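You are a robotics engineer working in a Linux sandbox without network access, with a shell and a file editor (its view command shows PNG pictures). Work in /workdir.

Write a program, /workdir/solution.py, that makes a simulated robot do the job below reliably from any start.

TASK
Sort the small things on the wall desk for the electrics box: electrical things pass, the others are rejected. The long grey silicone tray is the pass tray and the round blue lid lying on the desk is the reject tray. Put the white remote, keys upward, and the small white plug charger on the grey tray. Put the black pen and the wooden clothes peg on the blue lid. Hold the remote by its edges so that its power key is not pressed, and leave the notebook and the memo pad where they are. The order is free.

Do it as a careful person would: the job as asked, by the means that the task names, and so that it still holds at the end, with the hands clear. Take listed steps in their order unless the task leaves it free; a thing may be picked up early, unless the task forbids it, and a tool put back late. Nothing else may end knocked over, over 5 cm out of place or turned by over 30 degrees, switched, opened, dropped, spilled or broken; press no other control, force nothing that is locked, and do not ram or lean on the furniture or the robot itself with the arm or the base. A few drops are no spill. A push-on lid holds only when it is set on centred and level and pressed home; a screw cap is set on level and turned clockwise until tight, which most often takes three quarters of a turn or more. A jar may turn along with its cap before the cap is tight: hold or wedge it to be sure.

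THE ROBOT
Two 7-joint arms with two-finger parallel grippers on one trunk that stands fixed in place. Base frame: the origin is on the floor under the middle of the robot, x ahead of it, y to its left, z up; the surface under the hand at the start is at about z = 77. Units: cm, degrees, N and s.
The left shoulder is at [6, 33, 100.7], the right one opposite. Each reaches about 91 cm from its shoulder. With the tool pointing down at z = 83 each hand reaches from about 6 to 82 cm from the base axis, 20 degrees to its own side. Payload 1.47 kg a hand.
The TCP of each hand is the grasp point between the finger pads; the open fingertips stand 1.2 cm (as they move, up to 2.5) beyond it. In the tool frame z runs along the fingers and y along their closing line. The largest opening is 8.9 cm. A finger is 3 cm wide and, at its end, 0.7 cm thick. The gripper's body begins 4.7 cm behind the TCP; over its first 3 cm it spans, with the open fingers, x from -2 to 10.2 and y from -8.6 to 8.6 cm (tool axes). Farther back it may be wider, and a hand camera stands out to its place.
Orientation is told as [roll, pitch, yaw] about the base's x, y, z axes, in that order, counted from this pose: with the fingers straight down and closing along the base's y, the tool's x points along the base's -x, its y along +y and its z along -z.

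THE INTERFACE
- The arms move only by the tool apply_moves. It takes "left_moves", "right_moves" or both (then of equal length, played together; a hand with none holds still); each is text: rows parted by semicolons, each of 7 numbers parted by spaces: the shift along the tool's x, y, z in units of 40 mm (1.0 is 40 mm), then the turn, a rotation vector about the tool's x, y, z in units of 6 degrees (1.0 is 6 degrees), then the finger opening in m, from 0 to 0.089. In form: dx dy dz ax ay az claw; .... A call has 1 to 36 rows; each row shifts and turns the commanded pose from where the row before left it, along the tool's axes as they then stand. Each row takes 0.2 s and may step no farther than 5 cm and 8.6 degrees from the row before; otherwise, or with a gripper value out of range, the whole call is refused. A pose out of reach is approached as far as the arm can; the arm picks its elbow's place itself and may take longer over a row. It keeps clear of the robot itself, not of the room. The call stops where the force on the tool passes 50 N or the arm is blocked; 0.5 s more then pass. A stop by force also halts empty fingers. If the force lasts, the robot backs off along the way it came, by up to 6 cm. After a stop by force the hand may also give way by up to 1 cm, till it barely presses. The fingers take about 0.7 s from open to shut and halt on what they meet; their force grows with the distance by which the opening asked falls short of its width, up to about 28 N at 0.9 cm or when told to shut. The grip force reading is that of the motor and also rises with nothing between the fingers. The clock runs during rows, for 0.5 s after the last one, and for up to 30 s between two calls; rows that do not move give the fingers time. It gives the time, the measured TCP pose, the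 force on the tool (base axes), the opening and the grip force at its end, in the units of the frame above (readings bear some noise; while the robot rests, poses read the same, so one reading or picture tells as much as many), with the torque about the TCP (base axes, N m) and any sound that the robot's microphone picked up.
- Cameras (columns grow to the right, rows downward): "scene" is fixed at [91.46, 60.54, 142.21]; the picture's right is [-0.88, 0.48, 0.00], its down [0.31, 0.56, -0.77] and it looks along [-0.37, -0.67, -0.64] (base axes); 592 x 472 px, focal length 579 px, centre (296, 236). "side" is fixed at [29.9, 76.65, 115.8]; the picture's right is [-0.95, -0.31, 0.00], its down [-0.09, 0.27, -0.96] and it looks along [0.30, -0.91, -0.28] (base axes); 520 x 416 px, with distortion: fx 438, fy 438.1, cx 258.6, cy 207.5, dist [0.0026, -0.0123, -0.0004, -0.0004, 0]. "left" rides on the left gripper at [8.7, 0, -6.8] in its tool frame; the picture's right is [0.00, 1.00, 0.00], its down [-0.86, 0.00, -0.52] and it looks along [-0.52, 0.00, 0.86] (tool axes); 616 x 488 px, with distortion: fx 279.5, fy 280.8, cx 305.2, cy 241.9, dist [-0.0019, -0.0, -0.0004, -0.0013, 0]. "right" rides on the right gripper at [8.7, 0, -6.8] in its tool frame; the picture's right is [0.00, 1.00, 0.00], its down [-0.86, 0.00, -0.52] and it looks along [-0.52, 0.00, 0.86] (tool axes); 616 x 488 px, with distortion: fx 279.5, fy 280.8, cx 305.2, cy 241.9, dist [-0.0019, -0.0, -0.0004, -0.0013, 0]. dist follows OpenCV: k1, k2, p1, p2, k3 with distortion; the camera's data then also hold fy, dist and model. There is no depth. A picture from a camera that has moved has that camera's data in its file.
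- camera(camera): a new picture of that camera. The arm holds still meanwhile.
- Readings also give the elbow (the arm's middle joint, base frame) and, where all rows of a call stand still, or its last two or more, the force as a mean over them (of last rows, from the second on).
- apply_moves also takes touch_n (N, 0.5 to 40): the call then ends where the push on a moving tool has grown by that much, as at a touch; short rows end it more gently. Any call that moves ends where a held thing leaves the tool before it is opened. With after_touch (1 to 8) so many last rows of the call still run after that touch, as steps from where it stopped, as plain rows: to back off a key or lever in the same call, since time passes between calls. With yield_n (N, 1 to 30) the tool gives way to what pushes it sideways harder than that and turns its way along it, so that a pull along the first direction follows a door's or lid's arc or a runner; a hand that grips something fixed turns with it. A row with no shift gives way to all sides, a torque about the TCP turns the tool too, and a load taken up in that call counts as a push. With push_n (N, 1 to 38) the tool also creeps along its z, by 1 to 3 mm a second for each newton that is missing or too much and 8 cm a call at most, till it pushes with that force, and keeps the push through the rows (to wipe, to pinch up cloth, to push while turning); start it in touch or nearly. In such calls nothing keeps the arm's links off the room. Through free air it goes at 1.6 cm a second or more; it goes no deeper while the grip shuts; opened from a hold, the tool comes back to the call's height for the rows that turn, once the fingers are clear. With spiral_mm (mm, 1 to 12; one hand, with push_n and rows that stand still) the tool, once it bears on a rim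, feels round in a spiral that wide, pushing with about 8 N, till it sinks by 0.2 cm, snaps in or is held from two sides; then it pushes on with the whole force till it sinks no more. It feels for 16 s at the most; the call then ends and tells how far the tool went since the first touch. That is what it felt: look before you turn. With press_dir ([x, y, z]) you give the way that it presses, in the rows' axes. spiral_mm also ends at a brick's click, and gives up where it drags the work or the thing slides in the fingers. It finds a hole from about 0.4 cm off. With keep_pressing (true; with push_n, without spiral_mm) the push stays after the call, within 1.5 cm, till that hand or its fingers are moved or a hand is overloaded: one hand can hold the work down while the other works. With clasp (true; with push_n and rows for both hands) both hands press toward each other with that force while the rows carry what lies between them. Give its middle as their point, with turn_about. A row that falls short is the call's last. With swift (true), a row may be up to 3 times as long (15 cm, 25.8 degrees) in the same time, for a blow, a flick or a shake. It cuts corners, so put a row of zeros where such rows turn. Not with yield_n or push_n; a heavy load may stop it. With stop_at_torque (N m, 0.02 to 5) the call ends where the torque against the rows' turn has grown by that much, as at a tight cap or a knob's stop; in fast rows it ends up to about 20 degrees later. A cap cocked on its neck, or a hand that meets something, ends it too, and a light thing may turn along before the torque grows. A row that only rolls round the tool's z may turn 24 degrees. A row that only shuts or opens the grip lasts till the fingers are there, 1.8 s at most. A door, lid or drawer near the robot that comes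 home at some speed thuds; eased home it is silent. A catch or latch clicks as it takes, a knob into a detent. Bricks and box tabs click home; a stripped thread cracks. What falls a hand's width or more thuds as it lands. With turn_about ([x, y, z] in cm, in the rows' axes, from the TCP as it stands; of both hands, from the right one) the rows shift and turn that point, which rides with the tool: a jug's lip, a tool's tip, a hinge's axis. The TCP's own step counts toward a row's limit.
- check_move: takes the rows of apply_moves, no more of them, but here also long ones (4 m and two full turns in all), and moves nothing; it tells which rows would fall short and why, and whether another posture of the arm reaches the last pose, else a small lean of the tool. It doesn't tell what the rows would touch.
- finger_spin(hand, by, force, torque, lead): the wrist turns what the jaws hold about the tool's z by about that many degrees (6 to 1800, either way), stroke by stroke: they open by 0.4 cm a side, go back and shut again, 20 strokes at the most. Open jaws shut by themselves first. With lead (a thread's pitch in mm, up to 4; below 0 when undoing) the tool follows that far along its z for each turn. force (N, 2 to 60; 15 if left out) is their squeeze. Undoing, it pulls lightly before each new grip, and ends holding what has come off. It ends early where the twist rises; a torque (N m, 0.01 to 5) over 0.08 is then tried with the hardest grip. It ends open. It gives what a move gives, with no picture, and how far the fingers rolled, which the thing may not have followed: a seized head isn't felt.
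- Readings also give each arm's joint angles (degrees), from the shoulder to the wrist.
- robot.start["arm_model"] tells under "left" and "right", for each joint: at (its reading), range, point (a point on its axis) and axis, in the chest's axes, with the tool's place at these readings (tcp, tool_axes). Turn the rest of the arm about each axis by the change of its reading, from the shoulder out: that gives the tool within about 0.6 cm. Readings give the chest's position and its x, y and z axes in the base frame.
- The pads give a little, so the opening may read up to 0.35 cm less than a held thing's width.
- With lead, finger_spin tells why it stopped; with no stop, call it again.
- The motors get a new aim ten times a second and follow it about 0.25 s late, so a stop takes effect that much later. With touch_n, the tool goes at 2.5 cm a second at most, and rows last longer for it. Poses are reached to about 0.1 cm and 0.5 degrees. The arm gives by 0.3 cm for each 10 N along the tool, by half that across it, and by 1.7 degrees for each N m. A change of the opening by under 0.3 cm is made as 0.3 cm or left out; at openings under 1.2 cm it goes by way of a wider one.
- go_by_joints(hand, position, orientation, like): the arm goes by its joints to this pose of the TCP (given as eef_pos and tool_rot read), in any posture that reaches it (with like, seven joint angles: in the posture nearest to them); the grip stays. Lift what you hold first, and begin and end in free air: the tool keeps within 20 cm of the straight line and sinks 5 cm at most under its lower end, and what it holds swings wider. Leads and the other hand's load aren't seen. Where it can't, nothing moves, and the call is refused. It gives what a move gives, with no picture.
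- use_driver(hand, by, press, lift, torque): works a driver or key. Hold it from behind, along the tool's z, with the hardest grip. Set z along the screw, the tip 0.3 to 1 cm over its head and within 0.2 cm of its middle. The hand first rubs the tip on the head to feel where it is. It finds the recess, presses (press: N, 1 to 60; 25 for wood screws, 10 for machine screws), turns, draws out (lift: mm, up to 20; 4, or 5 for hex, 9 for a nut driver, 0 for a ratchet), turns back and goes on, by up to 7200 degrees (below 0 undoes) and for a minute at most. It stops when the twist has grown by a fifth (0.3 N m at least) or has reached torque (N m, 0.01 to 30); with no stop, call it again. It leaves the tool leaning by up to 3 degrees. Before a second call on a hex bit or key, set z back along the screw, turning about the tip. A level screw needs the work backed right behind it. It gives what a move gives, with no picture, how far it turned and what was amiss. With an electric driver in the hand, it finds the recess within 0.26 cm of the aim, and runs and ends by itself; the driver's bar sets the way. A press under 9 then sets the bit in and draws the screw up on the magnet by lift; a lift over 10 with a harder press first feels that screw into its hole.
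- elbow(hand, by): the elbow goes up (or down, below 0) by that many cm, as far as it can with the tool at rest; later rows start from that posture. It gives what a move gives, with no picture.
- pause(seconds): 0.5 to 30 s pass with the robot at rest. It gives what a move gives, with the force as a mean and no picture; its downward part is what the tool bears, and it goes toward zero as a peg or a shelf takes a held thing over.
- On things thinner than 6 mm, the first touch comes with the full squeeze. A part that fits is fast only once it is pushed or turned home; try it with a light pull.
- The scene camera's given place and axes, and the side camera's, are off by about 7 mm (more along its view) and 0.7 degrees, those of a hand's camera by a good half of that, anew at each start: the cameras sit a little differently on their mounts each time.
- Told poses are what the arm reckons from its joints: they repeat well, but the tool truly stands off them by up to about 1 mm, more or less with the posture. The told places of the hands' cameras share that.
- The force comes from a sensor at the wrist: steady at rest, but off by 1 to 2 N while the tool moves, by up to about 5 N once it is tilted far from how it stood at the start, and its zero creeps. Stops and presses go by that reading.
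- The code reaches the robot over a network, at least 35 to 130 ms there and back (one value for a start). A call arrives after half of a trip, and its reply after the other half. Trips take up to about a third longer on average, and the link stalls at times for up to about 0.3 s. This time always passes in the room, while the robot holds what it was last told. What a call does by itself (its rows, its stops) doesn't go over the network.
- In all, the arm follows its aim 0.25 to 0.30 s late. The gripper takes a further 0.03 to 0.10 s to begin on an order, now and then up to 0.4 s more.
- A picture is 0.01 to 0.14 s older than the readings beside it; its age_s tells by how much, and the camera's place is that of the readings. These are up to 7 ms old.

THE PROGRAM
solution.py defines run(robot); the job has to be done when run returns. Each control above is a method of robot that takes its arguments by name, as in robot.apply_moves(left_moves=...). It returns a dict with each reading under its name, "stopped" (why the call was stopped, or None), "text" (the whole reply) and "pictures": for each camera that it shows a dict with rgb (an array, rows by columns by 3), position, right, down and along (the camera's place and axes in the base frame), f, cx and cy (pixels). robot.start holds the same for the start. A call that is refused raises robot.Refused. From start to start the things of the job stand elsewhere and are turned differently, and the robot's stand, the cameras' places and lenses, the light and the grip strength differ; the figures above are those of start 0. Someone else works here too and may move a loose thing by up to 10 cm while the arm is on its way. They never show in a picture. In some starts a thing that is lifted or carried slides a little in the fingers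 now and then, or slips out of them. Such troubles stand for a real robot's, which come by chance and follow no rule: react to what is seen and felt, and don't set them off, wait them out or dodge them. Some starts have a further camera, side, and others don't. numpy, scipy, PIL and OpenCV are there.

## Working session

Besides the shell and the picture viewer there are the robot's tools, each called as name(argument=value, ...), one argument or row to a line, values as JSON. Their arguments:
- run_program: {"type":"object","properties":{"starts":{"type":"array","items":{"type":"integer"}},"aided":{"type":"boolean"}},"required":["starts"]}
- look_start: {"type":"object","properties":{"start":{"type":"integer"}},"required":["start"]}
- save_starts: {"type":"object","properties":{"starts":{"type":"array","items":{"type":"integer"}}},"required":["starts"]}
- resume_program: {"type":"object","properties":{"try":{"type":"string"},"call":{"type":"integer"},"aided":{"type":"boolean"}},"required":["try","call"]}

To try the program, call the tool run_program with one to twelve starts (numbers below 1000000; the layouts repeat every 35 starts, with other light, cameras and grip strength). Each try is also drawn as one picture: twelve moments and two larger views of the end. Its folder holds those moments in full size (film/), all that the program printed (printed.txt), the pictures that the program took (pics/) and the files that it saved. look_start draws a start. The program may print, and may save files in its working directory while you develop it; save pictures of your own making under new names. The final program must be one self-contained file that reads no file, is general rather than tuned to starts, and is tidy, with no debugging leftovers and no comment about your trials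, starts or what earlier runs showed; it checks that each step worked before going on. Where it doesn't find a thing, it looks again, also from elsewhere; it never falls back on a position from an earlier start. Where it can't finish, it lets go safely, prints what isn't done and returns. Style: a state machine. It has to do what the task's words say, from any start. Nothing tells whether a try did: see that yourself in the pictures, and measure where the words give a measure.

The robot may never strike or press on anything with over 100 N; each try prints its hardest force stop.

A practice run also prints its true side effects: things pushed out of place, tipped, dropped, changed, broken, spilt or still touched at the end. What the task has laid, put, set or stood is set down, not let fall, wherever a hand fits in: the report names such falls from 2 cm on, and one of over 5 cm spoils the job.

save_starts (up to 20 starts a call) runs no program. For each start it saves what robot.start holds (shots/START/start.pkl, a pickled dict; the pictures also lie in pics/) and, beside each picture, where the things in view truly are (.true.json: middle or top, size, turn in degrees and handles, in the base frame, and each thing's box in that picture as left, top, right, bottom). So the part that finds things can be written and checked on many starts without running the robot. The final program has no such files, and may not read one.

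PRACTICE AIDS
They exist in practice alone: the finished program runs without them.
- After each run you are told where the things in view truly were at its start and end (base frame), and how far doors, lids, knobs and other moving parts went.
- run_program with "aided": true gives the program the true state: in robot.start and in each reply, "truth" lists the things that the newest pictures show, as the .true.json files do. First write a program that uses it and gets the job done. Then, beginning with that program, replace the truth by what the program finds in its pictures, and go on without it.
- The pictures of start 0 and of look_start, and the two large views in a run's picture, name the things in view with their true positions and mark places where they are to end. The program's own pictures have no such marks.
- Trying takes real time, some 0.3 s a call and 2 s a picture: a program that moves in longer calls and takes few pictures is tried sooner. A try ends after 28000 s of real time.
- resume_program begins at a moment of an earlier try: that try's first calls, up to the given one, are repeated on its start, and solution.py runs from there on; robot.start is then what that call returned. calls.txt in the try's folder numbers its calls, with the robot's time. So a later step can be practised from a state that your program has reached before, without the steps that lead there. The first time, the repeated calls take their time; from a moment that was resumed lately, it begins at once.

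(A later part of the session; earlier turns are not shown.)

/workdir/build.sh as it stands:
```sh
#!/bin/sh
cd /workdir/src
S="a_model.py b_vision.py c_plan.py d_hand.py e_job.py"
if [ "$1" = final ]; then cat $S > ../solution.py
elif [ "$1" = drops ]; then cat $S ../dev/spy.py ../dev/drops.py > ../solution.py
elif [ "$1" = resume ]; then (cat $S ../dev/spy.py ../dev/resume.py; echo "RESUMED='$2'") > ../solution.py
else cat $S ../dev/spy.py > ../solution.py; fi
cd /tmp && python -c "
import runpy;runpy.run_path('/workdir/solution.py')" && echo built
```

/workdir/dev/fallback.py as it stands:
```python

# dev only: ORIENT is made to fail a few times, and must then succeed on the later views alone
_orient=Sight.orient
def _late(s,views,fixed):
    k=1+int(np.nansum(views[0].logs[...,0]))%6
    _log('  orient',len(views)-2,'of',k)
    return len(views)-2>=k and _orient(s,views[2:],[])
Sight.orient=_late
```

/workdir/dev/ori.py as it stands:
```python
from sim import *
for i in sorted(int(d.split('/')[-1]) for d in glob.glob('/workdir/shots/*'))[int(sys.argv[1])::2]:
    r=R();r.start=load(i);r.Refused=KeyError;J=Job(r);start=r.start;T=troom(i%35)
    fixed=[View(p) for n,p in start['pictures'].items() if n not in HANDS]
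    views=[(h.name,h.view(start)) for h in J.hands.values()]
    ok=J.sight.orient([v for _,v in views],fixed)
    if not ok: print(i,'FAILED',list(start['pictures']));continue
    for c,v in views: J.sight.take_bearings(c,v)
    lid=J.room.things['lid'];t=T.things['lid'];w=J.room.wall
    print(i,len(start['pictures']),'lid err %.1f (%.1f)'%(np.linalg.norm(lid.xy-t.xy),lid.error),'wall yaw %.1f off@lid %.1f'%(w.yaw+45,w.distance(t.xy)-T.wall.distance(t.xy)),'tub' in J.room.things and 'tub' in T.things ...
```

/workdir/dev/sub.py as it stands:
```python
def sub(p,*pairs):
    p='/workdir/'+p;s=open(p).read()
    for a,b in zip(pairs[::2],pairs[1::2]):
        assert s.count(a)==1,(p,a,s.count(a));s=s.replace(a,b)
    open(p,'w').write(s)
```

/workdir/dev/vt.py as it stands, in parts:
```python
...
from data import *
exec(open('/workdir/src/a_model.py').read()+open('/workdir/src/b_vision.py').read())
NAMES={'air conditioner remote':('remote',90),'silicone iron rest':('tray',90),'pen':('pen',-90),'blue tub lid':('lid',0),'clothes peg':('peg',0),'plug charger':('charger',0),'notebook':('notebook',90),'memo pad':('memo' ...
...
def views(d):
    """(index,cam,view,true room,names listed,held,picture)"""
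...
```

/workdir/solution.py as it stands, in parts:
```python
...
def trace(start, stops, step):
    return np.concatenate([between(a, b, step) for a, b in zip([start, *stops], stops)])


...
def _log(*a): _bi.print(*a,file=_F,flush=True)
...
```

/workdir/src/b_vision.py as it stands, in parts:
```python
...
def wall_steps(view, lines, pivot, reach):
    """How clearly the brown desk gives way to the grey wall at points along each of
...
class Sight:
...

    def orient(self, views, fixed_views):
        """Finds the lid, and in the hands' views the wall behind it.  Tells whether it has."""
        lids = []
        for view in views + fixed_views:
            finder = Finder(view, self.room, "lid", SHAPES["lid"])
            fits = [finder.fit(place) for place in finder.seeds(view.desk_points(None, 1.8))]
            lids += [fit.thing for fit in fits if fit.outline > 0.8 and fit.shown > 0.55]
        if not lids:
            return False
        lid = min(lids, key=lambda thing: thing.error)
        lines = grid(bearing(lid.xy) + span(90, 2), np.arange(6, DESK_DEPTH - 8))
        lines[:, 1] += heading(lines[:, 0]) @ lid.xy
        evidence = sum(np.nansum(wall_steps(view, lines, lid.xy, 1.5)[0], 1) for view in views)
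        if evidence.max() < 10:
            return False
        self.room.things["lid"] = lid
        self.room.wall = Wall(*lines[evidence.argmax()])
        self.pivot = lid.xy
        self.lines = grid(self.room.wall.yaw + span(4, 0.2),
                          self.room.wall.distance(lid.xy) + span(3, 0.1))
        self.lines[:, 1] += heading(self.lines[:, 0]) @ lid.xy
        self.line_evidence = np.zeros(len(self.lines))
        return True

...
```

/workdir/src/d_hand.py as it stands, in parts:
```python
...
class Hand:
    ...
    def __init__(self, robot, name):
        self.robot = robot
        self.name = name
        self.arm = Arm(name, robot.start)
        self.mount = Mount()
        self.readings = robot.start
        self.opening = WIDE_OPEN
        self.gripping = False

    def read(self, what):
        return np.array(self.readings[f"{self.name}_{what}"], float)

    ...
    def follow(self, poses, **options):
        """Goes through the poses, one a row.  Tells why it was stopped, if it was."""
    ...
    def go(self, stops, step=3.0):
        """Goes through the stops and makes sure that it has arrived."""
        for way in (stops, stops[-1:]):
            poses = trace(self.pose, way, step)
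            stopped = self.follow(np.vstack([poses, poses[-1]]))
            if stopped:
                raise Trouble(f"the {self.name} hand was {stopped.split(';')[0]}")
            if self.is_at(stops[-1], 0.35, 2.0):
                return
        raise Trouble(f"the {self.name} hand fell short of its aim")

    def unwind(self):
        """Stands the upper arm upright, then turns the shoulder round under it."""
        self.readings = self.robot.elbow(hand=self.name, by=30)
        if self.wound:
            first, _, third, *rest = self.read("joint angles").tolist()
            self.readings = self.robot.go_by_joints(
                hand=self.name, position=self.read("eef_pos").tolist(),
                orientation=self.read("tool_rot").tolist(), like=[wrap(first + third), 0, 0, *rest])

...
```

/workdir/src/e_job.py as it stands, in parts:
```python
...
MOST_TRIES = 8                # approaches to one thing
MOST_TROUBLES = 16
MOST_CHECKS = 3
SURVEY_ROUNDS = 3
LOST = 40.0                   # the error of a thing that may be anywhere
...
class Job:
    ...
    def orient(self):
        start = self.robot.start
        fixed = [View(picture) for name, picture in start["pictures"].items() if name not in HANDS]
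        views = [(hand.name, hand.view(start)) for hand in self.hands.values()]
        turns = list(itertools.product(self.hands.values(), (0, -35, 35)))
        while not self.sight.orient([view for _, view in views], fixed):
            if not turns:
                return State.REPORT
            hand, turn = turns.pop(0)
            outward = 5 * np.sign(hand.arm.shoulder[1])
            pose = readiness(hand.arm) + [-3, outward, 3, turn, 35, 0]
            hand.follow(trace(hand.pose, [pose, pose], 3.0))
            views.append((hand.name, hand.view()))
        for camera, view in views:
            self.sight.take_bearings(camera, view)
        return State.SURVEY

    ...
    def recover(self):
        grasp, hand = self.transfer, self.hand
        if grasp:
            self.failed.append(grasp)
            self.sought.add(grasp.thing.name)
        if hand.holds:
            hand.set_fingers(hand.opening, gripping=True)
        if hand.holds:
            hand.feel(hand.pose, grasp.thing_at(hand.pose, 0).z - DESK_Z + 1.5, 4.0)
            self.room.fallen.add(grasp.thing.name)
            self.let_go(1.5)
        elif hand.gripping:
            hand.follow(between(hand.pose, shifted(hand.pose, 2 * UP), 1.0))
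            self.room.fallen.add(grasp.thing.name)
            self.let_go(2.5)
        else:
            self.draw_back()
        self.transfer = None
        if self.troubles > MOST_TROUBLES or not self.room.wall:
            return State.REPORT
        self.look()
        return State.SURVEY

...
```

```bash
cd /workdir; grep -ho "STOP .*" runs/*/dbg.txt | sed 's/[0-9.]\+/N/g' | sort | uniq -c | sort -rn | head -20; grep -h "PRINT" runs/*/dbg.txt | sed 's/[0-9.]\+/N/g' | sort | uniq -c | sort -rn | head -40; grep -B3 -A8 "STOP.*force" runs/017_start48/dbg.txt | cut -c1-220 | head -60
```

```text
    212 STOP stopped in row N (left hand): the force on the tool changed by as much as was asked; the 
    160 STOP stopped in row N (right hand): the force on the tool changed by as much as was asked; the
     32 STOP stopped in row N (left hand): the force on the tool changed by as much as was asked; the commanded pose now lies on the row's line, as far along as the tool got
     31 STOP stopped in row N (right hand): the force on the tool changed by as much as was asked; the commanded pose now lies on the row's line, as far along as the tool got
     15 STOP stopped in row N (right hand): the force on the tool passed its limit at N N (the readin
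     13 STOP stopped in row N (left hand): the force on the tool changed by as much as was asked; the c
     12 STOP stopped in row N (left hand): the held thing left the tool; the commanded pose is now the 
     10 STOP stopped in row N (right hand): the force on the tool passed its limit at N N (the reading
      2 STOP stopped in row N (left hand): the held thing left the tool; the commanded pose is now the measured one
      2 STOP stopped in row N (left hand): the force on the tool passed its limit at N N (the readings
      1 STOP stopped in row N (right hand): the held thing left the tool; the commanded pose is now the
      1 STOP stopped in row N (right hand): the force on the tool changed by as much as was asked; the 
      1 STOP stopped in row N (right hand): the arm was blocked (hand on something outside); the comman
      1 STOP stopped in row N (left hand): the held thing left the tool; the commanded pose is now the
     54 PRINT Trouble in CARRY: forced drop
     25 PRINT Trouble in SURVEY: the right hand was stopped in row N (right hand): the force on the tool passed its limit at N N (the readings are from after the stop)
     10 PRINT Trouble in GRASP: the fingers did not close on the peg
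      8 PRINT forced drop pen N N [N  N]
      8 PRINT Trouble in SURVEY: the right hand fell short of its aim
      7 PRINT Not done: the charger could not be foundN
      6 PRINT forced drop charger N N [N  N]
      6 PRINT Trouble in CARRY: the left hand was stopped in row N (left hand): the held thing left the tool
      6 PRINT Not done: the remote could not be foundN
      6 PRINT Not done: the pen could not be foundN
      5 PRINT forced drop pen N N [N -N]
      5 PRINT Trouble in GRASP: the remote is not where it was
      5 PRINT Not done: the peg could not be foundN
      4 PRINT forced drop remote N N [N N]
      4 PRINT forced drop remote N N [N -N]
      4 PRINT forced drop peg N N [ N -N]
      4 PRINT forced drop peg N N [ N  -N]
      4 PRINT Trouble in GRASP: the peg is not where it was
      4 PRINT Not done: the peg is not on the lidN
      3 PRINT Trouble in GRASP: the pen is not where it was
      3 PRINT Trouble in GRASP: the charger is not where it was
      2 PRINT forced drop remote N N [N  N]
      2 PRINT forced drop pen N N [N   N]
      2 PRINT forced drop peg N N [N -N]
      2 PRINT forced drop charger N N [N N]
      2 PRINT forced drop charger N N [ N -N]
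      2 PRINT Trouble in SURVEY: the left hand fell short of its aim
      1 PRINT forced drop remote N N [N  N ]
      1 PRINT forced drop remote N N [N   N]
      1 PRINT forced drop pen N N [N N ]
      1 PRINT forced drop pen N N [N  N ]
      1 PRINT forced drop pen N N [N  -N]
      1 PRINT forced drop peg N N [N  N]
      1 PRINT forced drop peg N N [ N -N ]
      1 PRINT forced drop charger N N [N -N]
      1 PRINT forced drop charger N N [N  N ]
      1 PRINT Trouble in SURVEY: the right hand was stopped in row N (right hand): the arm was blocked (hand on something outside)
      1 PRINT Trouble in PLACE: the left hand fell short of its aim
      1 PRINT Trouble in HAUL: the left hand was stopped in row N (left hand): the held thing left the tool
      1 PRINT Trouble in GRASP: the fingers did not come down beside the peg
  look 31 right tray(0.5 -0.1 -0) memo(0.2 -0.6 -0) peg=(-0.2 0.1 1) | sought charger | cpu 0.2
   . 32 82.3 right 10 [59.1, -21.8, 103.62] [0.0, 20.1, -164.9] F [-0.1, -0.3, 0.2] gap 8.89 q [42, -3, -30, 115, 0, 47, -3] e [10, -33, 130] 
  look 33 right lid=(0.2 0.2 0) tray=(0.5 -0.1 -0) memo(0.4 0.1 -0) pen=(0.8 9.9 4) BAD peg(0.1 -0.1 -0) | sought charger | cpu 0.3
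   . 34 84.9 right 12 [73.57, -25.54, 101.84] [0.2, 31.6, -165.4] F [-2.2, -0.3, 0.4] gap 8.89 q [30, 21, -28, 96, 25, 36, -25] e [20, -28, 126] STOP stopped in row 8 (right hand): the force on the tool passed its limit 
PRINT Trouble in SURVEY: the right hand was stopped in row 8 (right hand): the force on the tool passed its limit at 75 N (the readings are from after the stop)
RECOVER
  look 35 right lid(0.2 0.2 0) memo=(0.4 0.1 -0) pen(0.8 9.9 4) BAD peg(-0.1 0.1 -1) | sought charger | cpu 0.4
SURVEY
   . 36 86.9 right 4 [71.41, -24.85, 102.59] [-0.4, 29.9, -164.9] F [0.1, -0.6, 0.0] gap 8.89 q [32, 17, -29, 99, 22, 38, -23] e [19, -28, 127] 
  look 37 right lid(0.2 0.2 0) memo=(0.4 0.1 -0) remote=(0.8 -0.5 0) pen(1.1 10.3 4) BAD peg(-0.2 0.1 -1) | sought charger | cpu 0.4
   . 38 90.6 right 13 [45.56, -9.93, 103.54] [0.1, 19.9, -149.8] F [0.0, -0.3, 0.2] gap 8.89 q [47, -19, -15, 131, -8, 48, 6] e [4, -38, 130] 
  look 39 right tray(0.2 -0.1 0) memo=(0.4 0.1 -0) peg=(-0.2 0.1 -1) | sought charger | cpu 0.3
   . 40 93.7 right 10 [59.19, -21.9, 103.55] [0.0, 20.0, -164.9] F [0.0, -0.1, 0.2] gap 8.89 q [39, -2, -27, 115, 0, 48, -4] e [10, -33, 130] 
  look 41 right lid=(0.2 0.2 0) tray=(0.2 -0.1 0) memo(0.5 0.1 -0) pen=(1.1 10.3 4) BAD peg(-0.1 -0.1 -0) | sought charger | cpu 0.3
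   . 42 96.5 right 12 [77.06, -23.72, 101.39] [-0.5, 34.3, -176.8] F [-1.4, 0.5, 1.1] gap 8.93 q [30, 28, -27, 89, 18, 32, -6] e [22, -26, 124] STOP stopped in row 10 (right hand): the force on the tool passed its limit 
PRINT Trouble in SURVEY: the right hand was stopped in row 10 (right hand): the force on the tool passed its limit at 50 N (the readings are from after the stop)
RECOVER
  look 43 right lid(0.1 0.3 0) pen=(1.1 10.3 4) BAD peg(-0.2 0.1 -1) | sought charger | cpu 0.3
SURVEY
   . 44 98.8 right 6 [71.42, -24.94, 102.46] [-0.1, 30.0, -165.2] F [0.0, -0.3, 0.1] gap 8.89 q [27, 17, -24, 99, 18, 37, -21] e [19, -29, 127] 
  look 45 right lid(0.2 0.2 0) memo=(0.5 0.1 -0) remote=(0.8 -0.5 0) pen(0.8 9.9 4) BAD peg(-0.2 0.0 -0) | sought charger | cpu 0.2
   . 46 102.4 right 13 [45.53, -9.97, 103.61] [0.1, 19.9, -150.0] F [0.2, -0.5, 0.0] gap 8.89 q [39, -19, -8, 131, -4, 48, 3] e [3, -36, 130] 
  look 47 right tray(0.5 -0.1 -0) memo=(0.5 0.1 -0) peg=(-0.2 0.0 -0) | sought charger | cpu 0.3
   . 48 105.4 right 10 [59.24, -21.76, 103.51] [0.0, 19.9, -164.7] F [0.2, -0.2, 0.3] gap 8.89 q [31, -2, -19, 114, 1, 48, -4] e [10, -32, 130] 
  look 49 right lid=(0.2 0.2 0) tray=(0.5 -0.1 -0) memo(0.5 0.1 -0) pen=(0.8 9.9 4) BAD peg(-0.0 -0.1 -0) | sought charger | cpu 0.8
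   . 50 109.0 right 12 [79.41, -22.03, 100.82] [-0.5, 37.7, 179.6] F [-3.4, 1.2, 1.4] gap 8.93 q [29, 32, -25, 86, 12, 28, 3] e [24, -26, 123] STOP stopped in row 11 (right hand): the force on the tool passed its limit a
PRINT Trouble in SURVEY: the right hand was stopped in row 11 (right hand): the force on the tool passed its limit at 69 N (the readings are from after the stop)
RECOVER
  look 51 right lid=(0.2 0.2 0) pen=(0.8 9.9 4) BAD peg(-0.1 0.1 2) | sought charger | cpu 0.4
SURVEY
   . 52 111.4 right 6 [71.53, -25.19, 102.53] [0.0, 29.8, -164.2] F [-0.3, -0.4, 0.2] gap 8.89 q [21, 16, -17, 99, 16, 37, -20] e [19, -30, 127] 
  look 53 right lid(0.2 0.2 0) memo=(0.5 0.1 -0) remote=(0.8 -0.5 0) pen(1.2 9.9 4) BAD peg(-0.1 0.1 1) | sought charger | cpu 0.4
   . 54 115.4 right 14 [45.55, -9.9, 103.68] [-0.3, 19.9, -150.0] F [0.3, -0.3, 0.1] gap 8.89 q [33, -19, -2, 131, -1, 48, 1] e [2, -35, 130] 
  look 55 right tray(0.4 -0.1 0) memo=(0.5 0.1 -0) peg=(-0.1 0.1 1) | sought charger | cpu 0.4
   . 56 118.5 right 10 [59.3, -21.83, 103.63] [0.0, 20.0, -165.2] F [0.3, -0.3, 0.4] gap 8.89 q [24, -2, -12, 114, 1, 48, -4] e [10, -32, 130] 
  look 57 right lid=(0.2 0.2 0) tray=(0.4 -0.1 0) memo(0.5 0.0 0) pen=(1.2 9.9 4) BAD peg(0.1 -0.1 -0) | sought charger | cpu 0.4
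   . 58 121.8 right 12 [79.14, -22.27, 100.99] [-0.5, 37.4, 179.8] F [-3.4, 1.2, 0.7] gap 8.96 q [25, 30, -20, 86, 7, 28, 6] e [24, -27, 124] STOP stopped in row 11 (right hand): the force on the tool passed its limit at
PRINT Trouble in SURVEY: the right hand was stopped in row 11 (right hand): the force on the tool passed its limit at 57 N (the readings are from after the stop)
RECOVER
  look 59 right lid(0.1 0.3 0) pen=(1.2 9.9 4) BAD peg(-0.1 0.2 -1) | sought charger | cpu 0.4
SURVEY
   . 60 124.1 right 6 [71.39, -25.12, 102.47] [-0.4, 30.1, -164.1] F [-0.1, -0.4, 0.2] gap 8.89 q [15, 16, -11, 100, 14, 36, -20] e [19, -31, 128] 
  look 61 right lid(0.2 0.2 0) memo=(0.5 0.0 0) remote=(0.8 -0.5 0) pen(1.0 10.3 4) BAD peg(-0.2 0.1 0) | sought charger | cpu 0.4
   . 62 128.1 right 14 [45.51, -9.79, 103.6] [0.1, 20.0, -150.2] F [0.1, -0.3, 0.3] gap 8.89 q [28, -19, 3, 131, 1, 48, 0] e [2, -35, 130] 
  look 63 right tray(0.2 -0.1 -0) memo=(0.5 0.0 0) peg=(-0.2 0.1 0) | sought charger | cpu 0.3
   . 64 131.1 right 10 [59.24, -21.8, 103.47] [0.3, 19.8, -164.6] F [-0.1, 0.0, -0.2] gap 8.89 q [18, -2, -7, 114, 1, 48, -4] e [10, -32, 130] 
  look 65 right lid=(0.2 0.2 0) tray=(0.2 -0.1 -0) memo(0.5 0.0 -0) pen=(1.0 10.3 4) BAD peg(0.0 -0.1 0) | sought charger | cpu 0.3
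   . 66 134.2 right 12 [79.23, -22.38, 101.1] [-0.6, 38.0, 178.6] F [-4.9, 1.2, 1.2] gap 8.93 q [20, 30, -14, 87, 0, 27, 12] e [24, -28, 124] STOP stopped in row 11 (right hand): the force on the tool passed its limit at
PRINT Trouble in SURVEY: the right hand was stopped in row 11 (right hand): the force on the tool passed its limit at 57 N (the readings are from after the stop)
RECOVER
  look 67 right lid=(0.2 0.2 0) peg(-0.1 0.1 -1) | sought charger | cpu 0.3
SURVEY
   . 68 136.7 right 7 [71.49, -25.13, 102.43] [-0.4, 29.7, -164.3] F [-0.1, -0.6, 0.1] gap 8.89 q [8, 16, -3, 99, 10, 36, -17] e [19, -31, 128] 
  look 69 right lid(0.2 0.2 0) memo=(0.5 0.0 -0) remote=(0.8 -0.5 0) pen(1.2 9.9 4) BAD peg(-0.5 0.0 1) | sought charger | cpu 0.7
   . 70 141.0 right 14 [45.58, -10.03, 103.54] [0.1, 20.1, -149.8] F [0.0, -0.4, 0.3] gap 8.89 q [20, -19, 9, 131, 4, 47, -4] e [1, -34, 130] 
  look 71 right tray(0.5 -0.1 -0) memo=(0.5 0.0 -0) peg=(-0.5 0.0 1) | sought charger | cpu 0.4
   . 72 144.2 right 10 [59.22, -21.75, 103.54] [0.3, 19.8, -164.8] F [0.2, -0.4, 0.2] gap 8.89 q [11, -2, 1, 114, 1, 48, -4] e [10, -32, 130] 
  look 73 right lid=(0.2 0.2 0) tray=(0.5 -0.1 -0) memo(0.5 0.1 -0) pen=(1.2 9.9 4) BAD peg(-0.0 -0.1 0) | sought charger | cpu 0.5
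   . 74 147.5 right 12 [78.9, -22.42, 101.03] [-0.9, 37.1, -180.0] F [-3.4, 1.0, 1.6] gap 8.96 q [14, 28, -6, 87, -4, 28, 12] e [24, -29, 124] STOP stopped in row 11 (right hand): the force on the tool passed its limit a
PRINT Trouble in SURVEY: the right hand was stopped in row 11 (right hand): the force on the tool passed its limit at 50 N (the readings are from after the stop)
```

```bash
cd /workdir/dev; cat > c2.py <<'E'
from sub import sub
sub('src/b_vision.py',
'''        """Finds the lid, and in the hands' views the wall behind it.  Tells whether it has."""
        lids = []
        for view in views + fixed_views:
''','''        """Finds the lid and the wall behind it.  Tells whether it has."""
        lids = []
        for view in views:
''',
'def orient(self, views, fixed_views):','def orient(self, views):',
'''        evidence = sum(np.nansum(wall_steps(view, lines, lid.xy, 1.5)[0], 1) for view in views)
        if evidence.max() < 10:
''','''        votes = [np.nansum(wall_steps(view, lines, lid.xy, 1.5)[0] - 0.35, 1) for view in views]
        evidence = np.maximum(votes, -1.0).sum(0)
        if evidence.max() < 7.0:
''')
sub('src/e_job.py',
'self.sight.orient([view for _, view in views], fixed)','self.sight.orient([view for _, view in views] + fixed)',
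'turn, 35, 0]','turn, 55, 0]',
'MOST_TROUBLES = 16\n','MOST_TROUBLES = 16\nMOST_BUMPS = 2\n',
'''        if self.troubles > MOST_TROUBLES or not self.room.wall:
''','''        bumps = sum(hand.bumps for hand in self.hands.values())
        if self.troubles > MOST_TROUBLES or bumps >= MOST_BUMPS or not self.room.wall:
''')
sub('src/d_hand.py',
'''        self.gripping = False

''','''        self.gripping = False
        self.bumps = 0

''',
'''        for way in (stops, stops[-1:]):
            poses = trace(self.pose, way, step)
            stopped = self.follow(np.vstack([poses, poses[-1]]))
            if stopped:
''','''        for way in (stops, stops[-1:]):
            start = self.pose
            poses = trace(start, way, step)
            stopped = self.follow(np.vstack([poses, poses[-1]]))
            if stopped:
                if "force" in stopped or "blocked" in stopped:
                    self.back_off(np.vstack([start, poses]))
''',
'''    def unwind(self):
''','''    def back_off(self, way):
        """Goes a little back along a way on which it has met something."""
        self.bumps += 1
        reached = np.linalg.norm(way - self.pose, axis=1).argmin()
        self.follow(trace(self.pose, [way[max(reached - 2, 0)]] * 2, 1.5))

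    def unwind(self):
''')
sub('dev/fallback.py','def _late(s,views,fixed):','def _late(s,views):',
"    _log('  orient',len(views)-2,'of',k)\n    return len(views)-2>=k and _orient(s,views[2:],[])",
"    n=sum(v.logs.shape==views[0].logs.shape for v in views)\n    _log('  orient',n-2,'of',k)\n    return n-2>=k and _orient(s,views[2:n])")
sub('dev/ori.py','J.sight.orient([v for _,v in views],fixed)','J.sight.orient([v for _,v in views]+fixed)')
E
python c2.py; grep -n "orient(" *.py | head; cd ..; sh build.sh; cat dev/fallback.py >> solution.py; cd dev; (python ori.py 0 > w0.txt &  python ori.py 1 > w1.txt; wait); cat w0.txt w1.txt
```

```text
c1.py:5:        room=Room();s=Sight(room);ok=s.orient([v for *_,v in V[:k]],[])
c2.py:10:'def orient(self, views, fixed_views):','def orient(self, views):',
c2.py:18:'self.sight.orient([view for _, view in views], fixed)','self.sight.orient([view for _, view in views] + fixed)',
c2.py:54:"    _log('  orient',len(views)-2,'of',k)\n    return len(views)-2>=k and _orient(s,views[2:],[])",
c2.py:55:"    n=sum(v.logs.shape==views[0].logs.shape for v in views)\n    _log('  orient',n-2,'of',k)\n    return n-2>=k and _orient(s,views[2:n])")
c2.py:56:sub('dev/ori.py','J.sight.orient([v for _,v in views],fixed)','J.sight.orient([v for _,v in views]+fixed)')
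fallback.py:8:    return n-2>=k and _orient(s,views[2:n])
ori.py:6:    ok=J.sight.orient([v for _,v in views]+fixed)
replay.py:35:                sight.orient([v for _,v in first],[View(p) for c,p in rep['pictures'].items() if c not in HANDS])
rp.py:10:    ok=sight.orient([V[c] for c in V if c in HANDS],[V[c] for c in V if c not in HANDS]);tw=TV[0][3].wall;tl=TV[0][3].things['lid']
built
0 4 lid err 0.5 (0.7) wall yaw 0.5 off@lid -0.1 False False
2 4 lid err 0.7 (0.8) wall yaw 0.5 off@lid -0.7 False False
4 4 lid err 1.3 (1.0) wall yaw -0.3 off@lid -0.6 False False
6 4 lid err 0.1 (0.7) wall yaw 0.4 off@lid -0.6 False False
8 4 lid err 0.8 (0.8) wall yaw -0.2 off@lid -0.0 False False
10 4 lid err 0.3 (0.6) wall yaw 0.3 off@lid -0.4 False False
12 4 lid err 0.6 (0.9) wall yaw 1.2 off@lid -0.4 False False
14 4 lid err 1.6 (0.7) wall yaw -0.4 off@lid 0.0 False False
16 4 lid err 1.3 (0.9) wall yaw 0.3 off@lid -1.1 False False
18 4 lid err 0.9 (0.8) wall yaw 1.1 off@lid -0.9 False False
70 4 lid err 0.5 (0.7) wall yaw 0.8 off@lid -0.5 False False
72 4 lid err 0.6 (0.7) wall yaw 0.1 off@lid -0.3 False False
74 4 lid err 1.8 (0.8) wall yaw 1.1 off@lid -0.7 False False
76 4 lid err 0.0 (0.9) wall yaw -0.3 off@lid -0.1 False False
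78 4 lid err 0.6 (0.9) wall yaw 0.1 off@lid -0.6 False False
80 4 lid err 1.1 (0.6) wall yaw 1.1 off@lid -0.5 False False
82 4 lid err 1.9 (0.7) wall yaw 0.5 off@lid -0.9 False False
84 4 lid err 1.9 (0.6) wall yaw -0.2 off@lid -0.0 False False
86 4 lid err 1.7 (0.8) wall yaw -0.8 off@lid -0.8 False False
88 4 lid err 0.7 (0.8) wall yaw -0.4 off@lid -0.2 False False
1 4 lid err 0.9 (0.8) wall yaw 0.8 off@lid -0.4 False False
3 4 lid err 0.8 (0.7) wall yaw -0.2 off@lid -0.6 False False
5 4 lid err 1.1 (1.0) wall yaw -0.7 off@lid -0.1 False False
7 4 lid err 1.6 (0.8) wall yaw -0.2 off@lid 0.1 False False
9 4 lid err 0.8 (0.7) wall yaw 0.7 off@lid -0.3 False False
11 4 lid err 0.2 (0.7) wall yaw 0.5 off@lid -0.1 False False
13 4 lid err 0.4 (1.0) wall yaw -0.4 off@lid -0.5 False False
15 4 lid err 1.7 (0.9) wall yaw -0.5 off@lid -0.4 False False
17 4 lid err 0.2 (0.7) wall yaw 0.6 off@lid 0.2 False False
19 4 lid err 0.3 (0.7) wall yaw 0.1 off@lid -0.3 False False
71 4 lid err 2.1 (0.7) wall yaw -0.1 off@lid -0.5 False False
73 4 lid err 0.3 (1.0) wall yaw 0.3 off@lid -0.4 False False
75 4 lid err 1.3 (0.9) wall yaw 0.6 off@lid -1.2 False False
77 4 lid err 1.7 (0.8) wall yaw -0.0 off@lid -0.0 False False
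79 4 lid err 0.3 (0.6) wall yaw 0.2 off@lid -0.4 False False
81 4 lid err 0.3 (0.9) wall yaw 0.3 off@lid -0.3 False False
83 4 lid err 0.7 (0.8) wall yaw -1.0 off@lid 0.2 False False
85 4 lid err 1.0 (0.9) wall yaw -1.5 off@lid -0.4 False False
87 4 lid err 0.7 (0.8) wall yaw -0.5 off@lid -0.1 False False
89 4 lid err 1.5 (0.8) wall yaw -0.1 off@lid -0.3 False False
```

```bash
cd /workdir/dev; sed -i "s/sight.orient(\[v for _,v in first\],\[View/sight.orient([v for _,v in first]+[View/" replay.py; grep -n "orient" replay.py; cat sm.sh
```

```text
35:                sight.orient([v for _,v in first]+[View(p) for c,p in rep['pictures'].items() if c not in HANDS])
#!/bin/sh
# summary of runs: notable lines only
for d in "$@"; do echo "== $d"; grep -nE "PRINT|BAD|MOVED|NO PLAN|reach|left the tool|\*|blocked" $d/dbg.txt | cut -c1-270; done
```

run_program(
  starts=[48,77,49,50],
  aided=true,
)

```text
start 48: the program ran to its end; ended at 178 s after 78 calls; force stops 0; side effects: none; picture: runs/018_start48/film.png
truly, at the start (base frame, cm): air conditioner remote middle [65.5, 7.3, 79.1], turned -45.0 degrees; silicone iron rest middle [52.3, -14.1, 77.6], turned 45.0 degrees; pen middle [72.9, 7.0, 78.7], turned -55.0 degrees; blue tub lid middle [78.8, -13.8, 77.5], turned -45.0 degrees; clothes peg middle [70.7, -27.2, 77.5], turned -82.0 degrees; plug charger middle [89.9, 27.1, 78.2], turned 44.0 degrees; power key middle [65.2, 7.0, 80.2], slid to -0.0 (shut 0.0, open 0.2); notebook middle [69.2, 3.6, 77.6], turned -51.0 degrees; memo pad middle [65.6, -4.7, 78.6], turned -69.0 degrees; peg jaw middle [71.5, -27.5, 77.5], turned to -0.0 degrees (shut 0.0, open 15.0)
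truly, at the end (base frame, cm): air conditioner remote middle [50.4, -11.7, 78.5], turned -136.0 degrees; silicone iron rest middle [52.3, -14.1, 77.6], turned 45.0 degrees; pen middle [78.6, -14.3, 78.4], turned -61.0 degrees; blue tub lid middle [78.9, -13.9, 77.5], turned -45.0 degrees; clothes peg middle [77.4, -11.2, 78.4], turned 30.0 degrees; plug charger middle [59.4, -21.2, 78.8], turned -46.0 degrees; power key middle [50.0, -11.4, 79.6], slid to -0.0 (shut 0.0, open 0.2); memo pad middle [65.6, -4.7, 78.6], turned -69.0 degrees; notebook middle [69.2, 3.6, 77.6], turned -51.0 degrees; peg jaw middle [77.5, -10.3, 78.4], turned to -0.0 degrees (shut 0.0, open 15.0); right desk drawer middle [66.3, -0.6, 68.0], slid to 0.0 (shut 0.0, open 28.0)
truly, parts that move: power key slides from 0 (shut) to 2 (open) mm: -0 at the start, -0 to -0 on the way, -0 at the end; peg jaw turns from 0 (shut) to 15 (open) degrees: -0 at the start, -0 to -0 on the way, -0 at the end; right desk drawer slides from 0 (shut) to 280 (open) mm: 0 at the start, 0 to 0 on the way, 0 at the end; left desk drawer slides from 0 (shut) to 280 (open) mm: 0 at the start, 0 to 0 on the way, 0 at the end

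start 77: the program ran to its end; ended at 164 s after 74 calls; force stops 0; side effects: none; picture: runs/018_start77/film.png
truly, at the start (base frame, cm): air conditioner remote middle [58.7, 14.6, 79.1], turned -45.0 degrees; silicone iron rest middle [42.1, -10.0, 77.6], turned 45.0 degrees; pen middle [66.0, 14.3, 78.7], turned -55.0 degrees; blue tub lid middle [72.0, -6.5, 77.5], turned -45.0 degrees; clothes peg middle [62.7, -19.7, 77.5], turned -150.0 degrees; plug charger middle [85.4, 28.0, 78.2], turned -36.0 degrees; power key middle [58.3, 14.2, 80.2], slid to -0.0 (shut 0.0, open 0.2); notebook middle [62.4, 10.9, 77.6], turned -51.0 degrees; memo pad middle [58.7, 2.5, 78.6], turned -69.0 degrees; peg jaw middle [62.6, -20.6, 77.5], turned to -0.0 degrees (shut 0.0, open 15.0); right desk drawer middle [59.2, 6.4, 68.0], slid to 0.0 (shut 0.0, open 28.0)
truly, at the end (base frame, cm): air conditioner remote middle [39.9, -7.5, 78.5], turned -136.0 degrees; silicone iron rest middle [42.1, -10.0, 77.6], turned 45.0 degrees; pen middle [71.5, -6.9, 78.4], turned -60.0 degrees; blue tub lid middle [72.0, -6.6, 77.5], turned -45.0 degrees; clothes peg middle [70.2, -3.6, 78.4], turned -150.0 degrees; plug charger middle [47.7, -16.9, 78.8], turned -136.0 degrees; power key middle [39.5, -7.1, 79.6], slid to -0.0 (shut 0.0, open 0.2); memo pad middle [58.7, 2.5, 78.6], turned -69.0 degrees; notebook middle [62.4, 10.9, 77.6], turned -51.0 degrees; peg jaw middle [70.1, -4.4, 78.4], turned to -0.0 degrees (shut 0.0, open 15.0); right desk drawer middle [59.2, 6.4, 68.0], slid to 0.0 (shut 0.0, open 28.0)
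truly, parts that move: power key slides from 0 (shut) to 2 (open) mm: -0 at the start, -0 to -0 on the way, -0 at the end; peg jaw turns from 0 (shut) to 15 (open) degrees: -0 at the start, -0 to -0 on the way, -0 at the end; right desk drawer slides from 0 (shut) to 280 (open) mm: 0 at the start, 0 to 0 on the way, 0 at the end; left desk drawer slides from 0 (shut) to 280 (open) mm: 0 at the start, 0 to 0 on the way, 0 at the end

start 49: the program ran to its end; ended at 216 s after 101 calls; force stops 0; side effects: none; picture: runs/018_start49/film.png
truly, at the start (base frame, cm): air conditioner remote middle [62.2, 6.5, 79.1], turned -45.0 degrees; silicone iron rest middle [48.9, -15.0, 77.6], turned 45.0 degrees; pen middle [69.5, 6.2, 78.7], turned -55.0 degrees; blue tub lid middle [75.4, -14.6, 77.5], turned -45.0 degrees; clothes peg middle [66.9, -26.1, 77.5], turned -8.0 degrees; plug charger middle [88.4, 8.9, 78.2], turned 109.0 degrees; power key middle [61.8, 6.1, 80.2], slid to -0.0 (shut 0.0, open 0.2); peg jaw middle [67.5, -25.5, 77.5], turned to -0.0 degrees (shut 0.0, open 15.0); notebook middle [65.8, 2.8, 77.6], turned -51.0 degrees; memo pad middle [62.2, -5.6, 78.6], turned -69.0 degrees; right desk drawer middle [62.7, 2.9, 68.0], slid to 0.0 (shut 0.0, open 28.0)
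truly, at the end (base frame, cm): air conditioner remote middle [46.8, -12.0, 78.5], turned -135.0 degrees; silicone iron rest middle [48.9, -15.0, 77.6], turned 45.0 degrees; pen middle [74.9, -14.7, 78.4], turned -70.0 degrees; blue tub lid middle [75.5, -14.6, 77.5], turned -45.0 degrees; clothes peg middle [74.5, -11.5, 78.4], turned 30.0 degrees; plug charger middle [56.1, -19.9, 78.8], turned 54.0 degrees; power key middle [46.5, -11.6, 79.6], slid to -0.0 (shut 0.0, open 0.2); memo pad middle [62.2, -5.6, 78.6], turned -69.0 degrees; notebook middle [65.8, 2.8, 77.6], turned -51.0 degrees; peg jaw middle [74.5, -10.7, 78.4], turned to -0.0 degrees (shut 0.0, open 15.0); right desk drawer middle [62.7, 2.9, 68.0], slid to 0.0 (shut 0.0, open 28.0)
truly, parts that move: power key slides from 0 (shut) to 2 (open) mm: -0 at the start, -0 to -0 on the way, -0 at the end; peg jaw turns from 0 (shut) to 15 (open) degrees: -0 at the start, -0 to -0 on the way, -0 at the end; right desk drawer slides from 0 (shut) to 280 (open) mm: 0 at the start, 0 to 0 on the way, 0 at the end; left desk drawer slides from 0 (shut) to 280 (open) mm: 0 at the start, 0 to 0 on the way, 0 at the end
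Trouble in CARRY: the left hand was stopped in row 9 (left hand): the held thing left the tool

start 50: the program ran to its end; ended at 221 s after 102 calls; force stops 0; side effects: none; picture: runs/018_start50/film.png
truly, at the start (base frame, cm): air conditioner remote middle [68.8, 10.5, 79.1], turned -45.0 degrees; silicone iron rest middle [55.6, -10.9, 77.6], turned 45.0 degrees; pen middle [76.2, 10.3, 78.7], turned -55.0 degrees; blue tub lid middle [82.1, -10.5, 77.5], turned -45.0 degrees; clothes peg middle [76.9, -21.2, 77.5], turned 101.0 degrees; plug charger middle [87.7, 37.5, 78.2], turned 53.0 degrees; memo pad middle [68.8, -1.5, 78.6], turned -69.0 degrees; power key middle [68.4, 10.2, 80.2], slid to -0.0 (shut 0.0, open 0.2); peg jaw middle [76.1, -20.9, 77.5], turned to -0.0 degrees (shut 0.0, open 15.0); notebook middle [72.5, 6.9, 77.6], turned -51.0 degrees; right desk drawer middle [69.8, 2.9, 68.0], slid to 0.0 (shut 0.0, open 28.0)
truly, at the end (base frame, cm): air conditioner remote middle [53.8, -8.7, 78.5], turned -136.0 degrees; silicone iron rest middle [55.6, -10.9, 77.6], turned 45.0 degrees; pen middle [81.7, -10.8, 78.4], turned -60.0 degrees; blue tub lid middle [82.1, -10.5, 77.5], turned -45.0 degrees; clothes peg middle [80.2, -7.2, 78.4], turned -161.0 degrees; plug charger middle [63.0, -17.0, 78.8], turned 35.0 degrees; power key middle [53.4, -8.3, 79.6], slid to -0.0 (shut 0.0, open 0.2); memo pad middle [68.8, -1.5, 78.6], turned -69.0 degrees; notebook middle [72.5, 6.9, 77.6], turned -51.0 degrees; peg jaw middle [80.0, -8.1, 78.4], turned to -0.0 degrees (shut 0.0, open 15.0); right desk drawer middle [69.8, 2.9, 68.0], slid to 0.0 (shut 0.0, open 28.0)
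truly, parts that move: power key slides from 0 (shut) to 2 (open) mm: -0 at the start, -0 to -0 on the way, -0 at the end; peg jaw turns from 0 (shut) to 15 (open) degrees: -0 at the start, -0 to -0 on the way, -0 at the end; right desk drawer slides from 0 (shut) to 280 (open) mm: 0 at the start, 0 to 0 on the way, 0 at the end; left desk drawer slides from 0 (shut) to 280 (open) mm: 0 at the start, 0 to 0 on the way, 0 at the end
Trouble in CARRY: the left hand was stopped in row 7 (left hand): the held thing left the tool
```

```bash
cd /workdir; for d in runs/018_*; do echo == $d; sed -n '1,/SURVEY/p' $d/dbg.txt | cut -c1-200; done; sh dev/sm.sh runs/018_*
```

```text
== runs/018_start48
ORIENT
  orient 0 of 2
   . 1 6.2 left 27 [46.43, 17.73, 103.67] [-0.4, 55.1, 154.5] F [0.3, 0.1, 0.1] gap 8.89 q [27, -34, 3, 162, 45, -4, -42] e [-5, 38, 128] 
  orient 1 of 2
   . 3 8.3 left 6 [46.58, 17.67, 103.8] [0.2, 55.2, 120.3] F [-0.1, 0.1, 0.0] gap 8.89 q [53, -40, -40, 152, 36, 24, -78] e [-1, 48, 126] 
  orient 2 of 2
SURVEY
== runs/018_start49
ORIENT
  orient 0 of 2
   . 1 6.2 left 27 [46.52, 17.7, 103.73] [-0.5, 55.0, 154.7] F [-0.5, -0.2, -0.9] gap 8.88 q [19, -34, 12, 158, 66, 0, -58] e [-6, 36, 128] 
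  orient 1 of 2
   . 3 8.3 left 6 [46.47, 17.8, 103.7] [0.6, 55.1, 120.3] F [-0.4, -0.1, -0.5] gap 8.88 q [31, -31, -22, 149, 57, 36, -92] e [-2, 40, 128] 
  orient 2 of 2
SURVEY
== runs/018_start50
ORIENT
  orient 0 of 4
   . 1 6.3 left 27 [46.46, 17.66, 103.68] [-0.2, 55.0, 154.9] F [-0.2, -0.1, 0.3] gap 8.88 q [27, -35, 1, 163, 37, -4, -35] e [-5, 39, 128] 
  orient 1 of 4
   . 3 8.4 left 6 [46.52, 17.73, 103.7] [-0.1, 55.1, 119.8] F [-0.5, -0.2, 0.5] gap 8.88 q [57, -43, -45, 153, 27, 22, -72] e [0, 49, 125] 
  orient 2 of 4
   . 5 11.3 left 10 [46.54, 17.72, 103.72] [0.1, 55.0, -169.7] F [-0.7, -0.1, 0.4] gap 8.88 q [-28, -56, 61, 156, 36, 15, 17] e [-12, 18, 119] 
  orient 3 of 4
   . 7 17.6 right 27 [46.47, -17.78, 103.72] [0.4, 55.0, -154.6] F [0.0, -0.2, -0.4] gap 8.88 q [24, -34, 7, 160, 55, -2, -50] e [-5, -37, 128] 
  orient 4 of 4
SURVEY
== runs/018_start77
ORIENT
  orient 0 of 1
   . 1 6.2 left 27 [46.44, 17.76, 103.73] [0.4, 54.7, 155.4] F [-0.5, 0.7, -0.5] gap 8.88 q [28, -35, -2, 164, 26, -4, -26] e [-5, 39, 128] 
  orient 1 of 1
SURVEY
== runs/018_start48
12:  look 9 left lid=(0.2 0.1 0) notebook=(0.1 0.1 0) charger(-0.0 -0.1 -9) BAD tub(0.3 0.0 0) | sought memo | cpu 0.3
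14:  look 11 left lid(0.2 0.0 0) notebook(0.3 0.0 0) memo(-0.1 -0.2 0) remote(0.3 -0.0 0) charger=(-0.0 -0.1 -9) BAD pen(-0.2 0.5 -0) | sought | cpu 0.2
== runs/018_start49
116:   . 76 168.0 left 31 [73.77, 3.96, 83.55] [-11.3, 24.5, 84.3] F [-0.4, -0.2, -0.3] gap 0.0 q [-14, 66, 57, 69, -38, 48, -60] e [34, 36, 110] STOP stopped in row 9 (left hand): the held thing left the tool; the commanded pose is now the 
117:PRINT Trouble in CARRY: the left hand was stopped in row 9 (left hand): the held thing left the tool
125:  look 82 left lid=(-0.2 -0.1 0) notebook(0.2 -0.1 0) memo=(0.1 0.3 0) charger MOVED(5.8)(-0.1 -0.1 1) pen(-0.1 -0.2 -0) peg(0.2 0.2 1) | sought | cpu 0.4
== runs/018_start50
14:   . 11 26.1 left elbow [49.44, 12.73, 100.69] [0.2, 0.1, 154.9] F [-0.5, -0.2, 0.0] gap 8.88 q [-36, 1, 61, 110, -1, 70, 0] e [11, 31, 130] left hand out of reach, approached as far as the arm can: row 1 
77:  look 54 left notebook(0.0 0.0 -1) memo(0.1 -0.1 -0) remote MOVED(6.6)(-0.0 0.0 0) | sought | cpu 0.3
115:   . 78 175.5 left 36 [83.34, 29.7, 84.59] [12.2, 34.7, -131.1] F [-0.8, 0.0, -0.6] gap 0.0 q [5, 52, 0, 72, -40, 31, 80] e [32, 31, 115] STOP stopped in row 7 (left hand): the held thing left the tool; the commanded pose is now the 
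116:PRINT Trouble in CARRY: the left hand was stopped in row 7 (left hand): the held thing left the tool
121:  look 82 left charger MOVED(3.7)(0.0 0.1 0) tub(0.2 -1.4 0) BAD | sought | cpu 0.3
== runs/018_start77
```

```bash
cd /workdir/dev; cat moves.py; python moves.py 2>&1 | tail -50
```

```text
import sys,glob,pickle,numpy as np
for d in sorted(glob.glob('/workdir/runs/'+(sys.argv[1] if len(sys.argv)>1 else '*'))):
    try: L=pickle.load(open(d+'/log.pkl','rb'))
    except Exception: continue
    last={};touched=set();held=False;sh=np.array(L[0][2]['chest position'])+np.array([6,33,0]);tcp=None
    for i,(n,k,r) in enumerate(L):
        if 'left_grip_force' in r:
            for h in('left','right'):
                if r[h+'_grip_force']>5 and last: touched.add(min((n for n in last if n in('pen','clothes peg','plug charger','air conditioner remote')),key=lambda n:np.linalg.norm(last[n][0]-r[h+'_eef_pos'])))
        for t in r.get('truth',[]) or []:
            nm=t['name'];c=np.array(t['centre'])
            if nm in('power key','peg jaw') or 'drawer' in nm: continue
            t.setdefault('yaw',0)
            if nm in last and np.linalg.norm(c-last[nm][0])>2 and nm not in touched:
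                print(d[-12:],i,nm,last[nm][0],'->',c,'yaw',last[nm][1],t['yaw'],'horiz from left shoulder %.1f -> %.1f'%(np.linalg.norm((last[nm][0]-sh)[:2]),np.linalg.norm((c-sh)[:2])))
            last[nm]=[c,t['yaw'],False]
        if held:
            for nm in last: last[nm][2]=True
        held=False
s/005_start6 47 plug charger [91.1 37.6 78.2] -> [99.3 42.2 78.2] yaw 125.0 123.0 horiz from left shoulder 85.2 -> 93.8
s/007_start1 7 air conditioner remote [67.   8.8 79.1] -> [69.  11.1 79.1] yaw -45.0 -45.0 horiz from left shoulder 65.6 -> 66.7
/007_start11 47 plug charger [85.7 44.9 78.2] -> [92.2 44.8 78.2] yaw 2.0 -8.0 horiz from left shoulder 80.6 -> 87.0
s/007_start2 36 air conditioner remote [57.6 11.  79.1] -> [61.4 14.8 79.1] yaw -45.0 -45.0 horiz from left shoulder 56.1 -> 58.3
s/007_start8 47 plug charger [86.5 27.6 78.2] -> [91.7 25.4 78.2] yaw -88.0 -83.0 horiz from left shoulder 80.7 -> 86.0
s/007_start9 8 air conditioner remote [58.1 17.6 79.1] -> [60.5 19.5 79.1] yaw -45.0 -45.0 horiz from left shoulder 54.3 -> 56.1
s/008_start0 56 plug charger [83.9 18.8 78.2] -> [85.2 12.7 78.2] yaw 126.0 131.0 horiz from left shoulder 79.2 -> 81.8
s/009_start1 42 air conditioner remote [67.   8.8 79.1] -> [72.5 10.5 79.1] yaw -45.0 -45.0 horiz from left shoulder 65.6 -> 70.2
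s/009_start6 38 air conditioner remote [56.6 26.6 79.1] -> [60.7 29.5 79.1] yaw -45.0 -45.0 horiz from left shoulder 51.0 -> 54.8
/010_start13 67 plug charger [89.9 27.1 78.2] -> [95.3 32.2 78.2] yaw 44.0 31.0 horiz from left shoulder 84.1 -> 89.3
s/010_start7 53 plug charger [85.4 28.  78.2] -> [79.6 30.5 78.2] yaw -36.0 -34.0 horiz from left shoulder 79.6 -> 73.6
s/010_start8 42 air conditioner remote [57.3 11.3 79.1] -> [62.6 15.6 79.1] yaw -45.0 -45.0 horiz from left shoulder 55.7 -> 59.2
/011_start15 59 plug charger [87.7 37.6 78.2] -> [92.9 34.8 78.2] yaw 53.0 51.0 horiz from left shoulder 81.8 -> 86.9
/011_start16 53 plug charger [87.5 26.1 78.2] -> [92.5 20.8 78.2] yaw 114.0 120.0 horiz from left shoulder 81.8 -> 87.4
/011_start17 57 plug charger [85.8 23.8 78.2] -> [90.3 27.4 78.2] yaw 142.0 126.0 horiz from left shoulder 80.3 -> 84.5
/014_start39 129 plug charger [92.5 25.6 78.2] -> [87.6 19.8 78.2] yaw 107.0 114.0 horiz from left shoulder 86.8 -> 82.7
/017_start76 42 air conditioner remote [56.6 26.6 79.1] -> [62.1 28.5 79.1] yaw -45.0 -45.0 horiz from left shoulder 51.0 -> 56.3
/018_start50 20 air conditioner remote [68.8 10.5 79.1] -> [73.8 15.3 79.1] yaw -45.0 -45.0 horiz from left shoulder 66.7 -> 70.1
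```

```bash
cd /workdir; sh build.sh
```

```text
built
```

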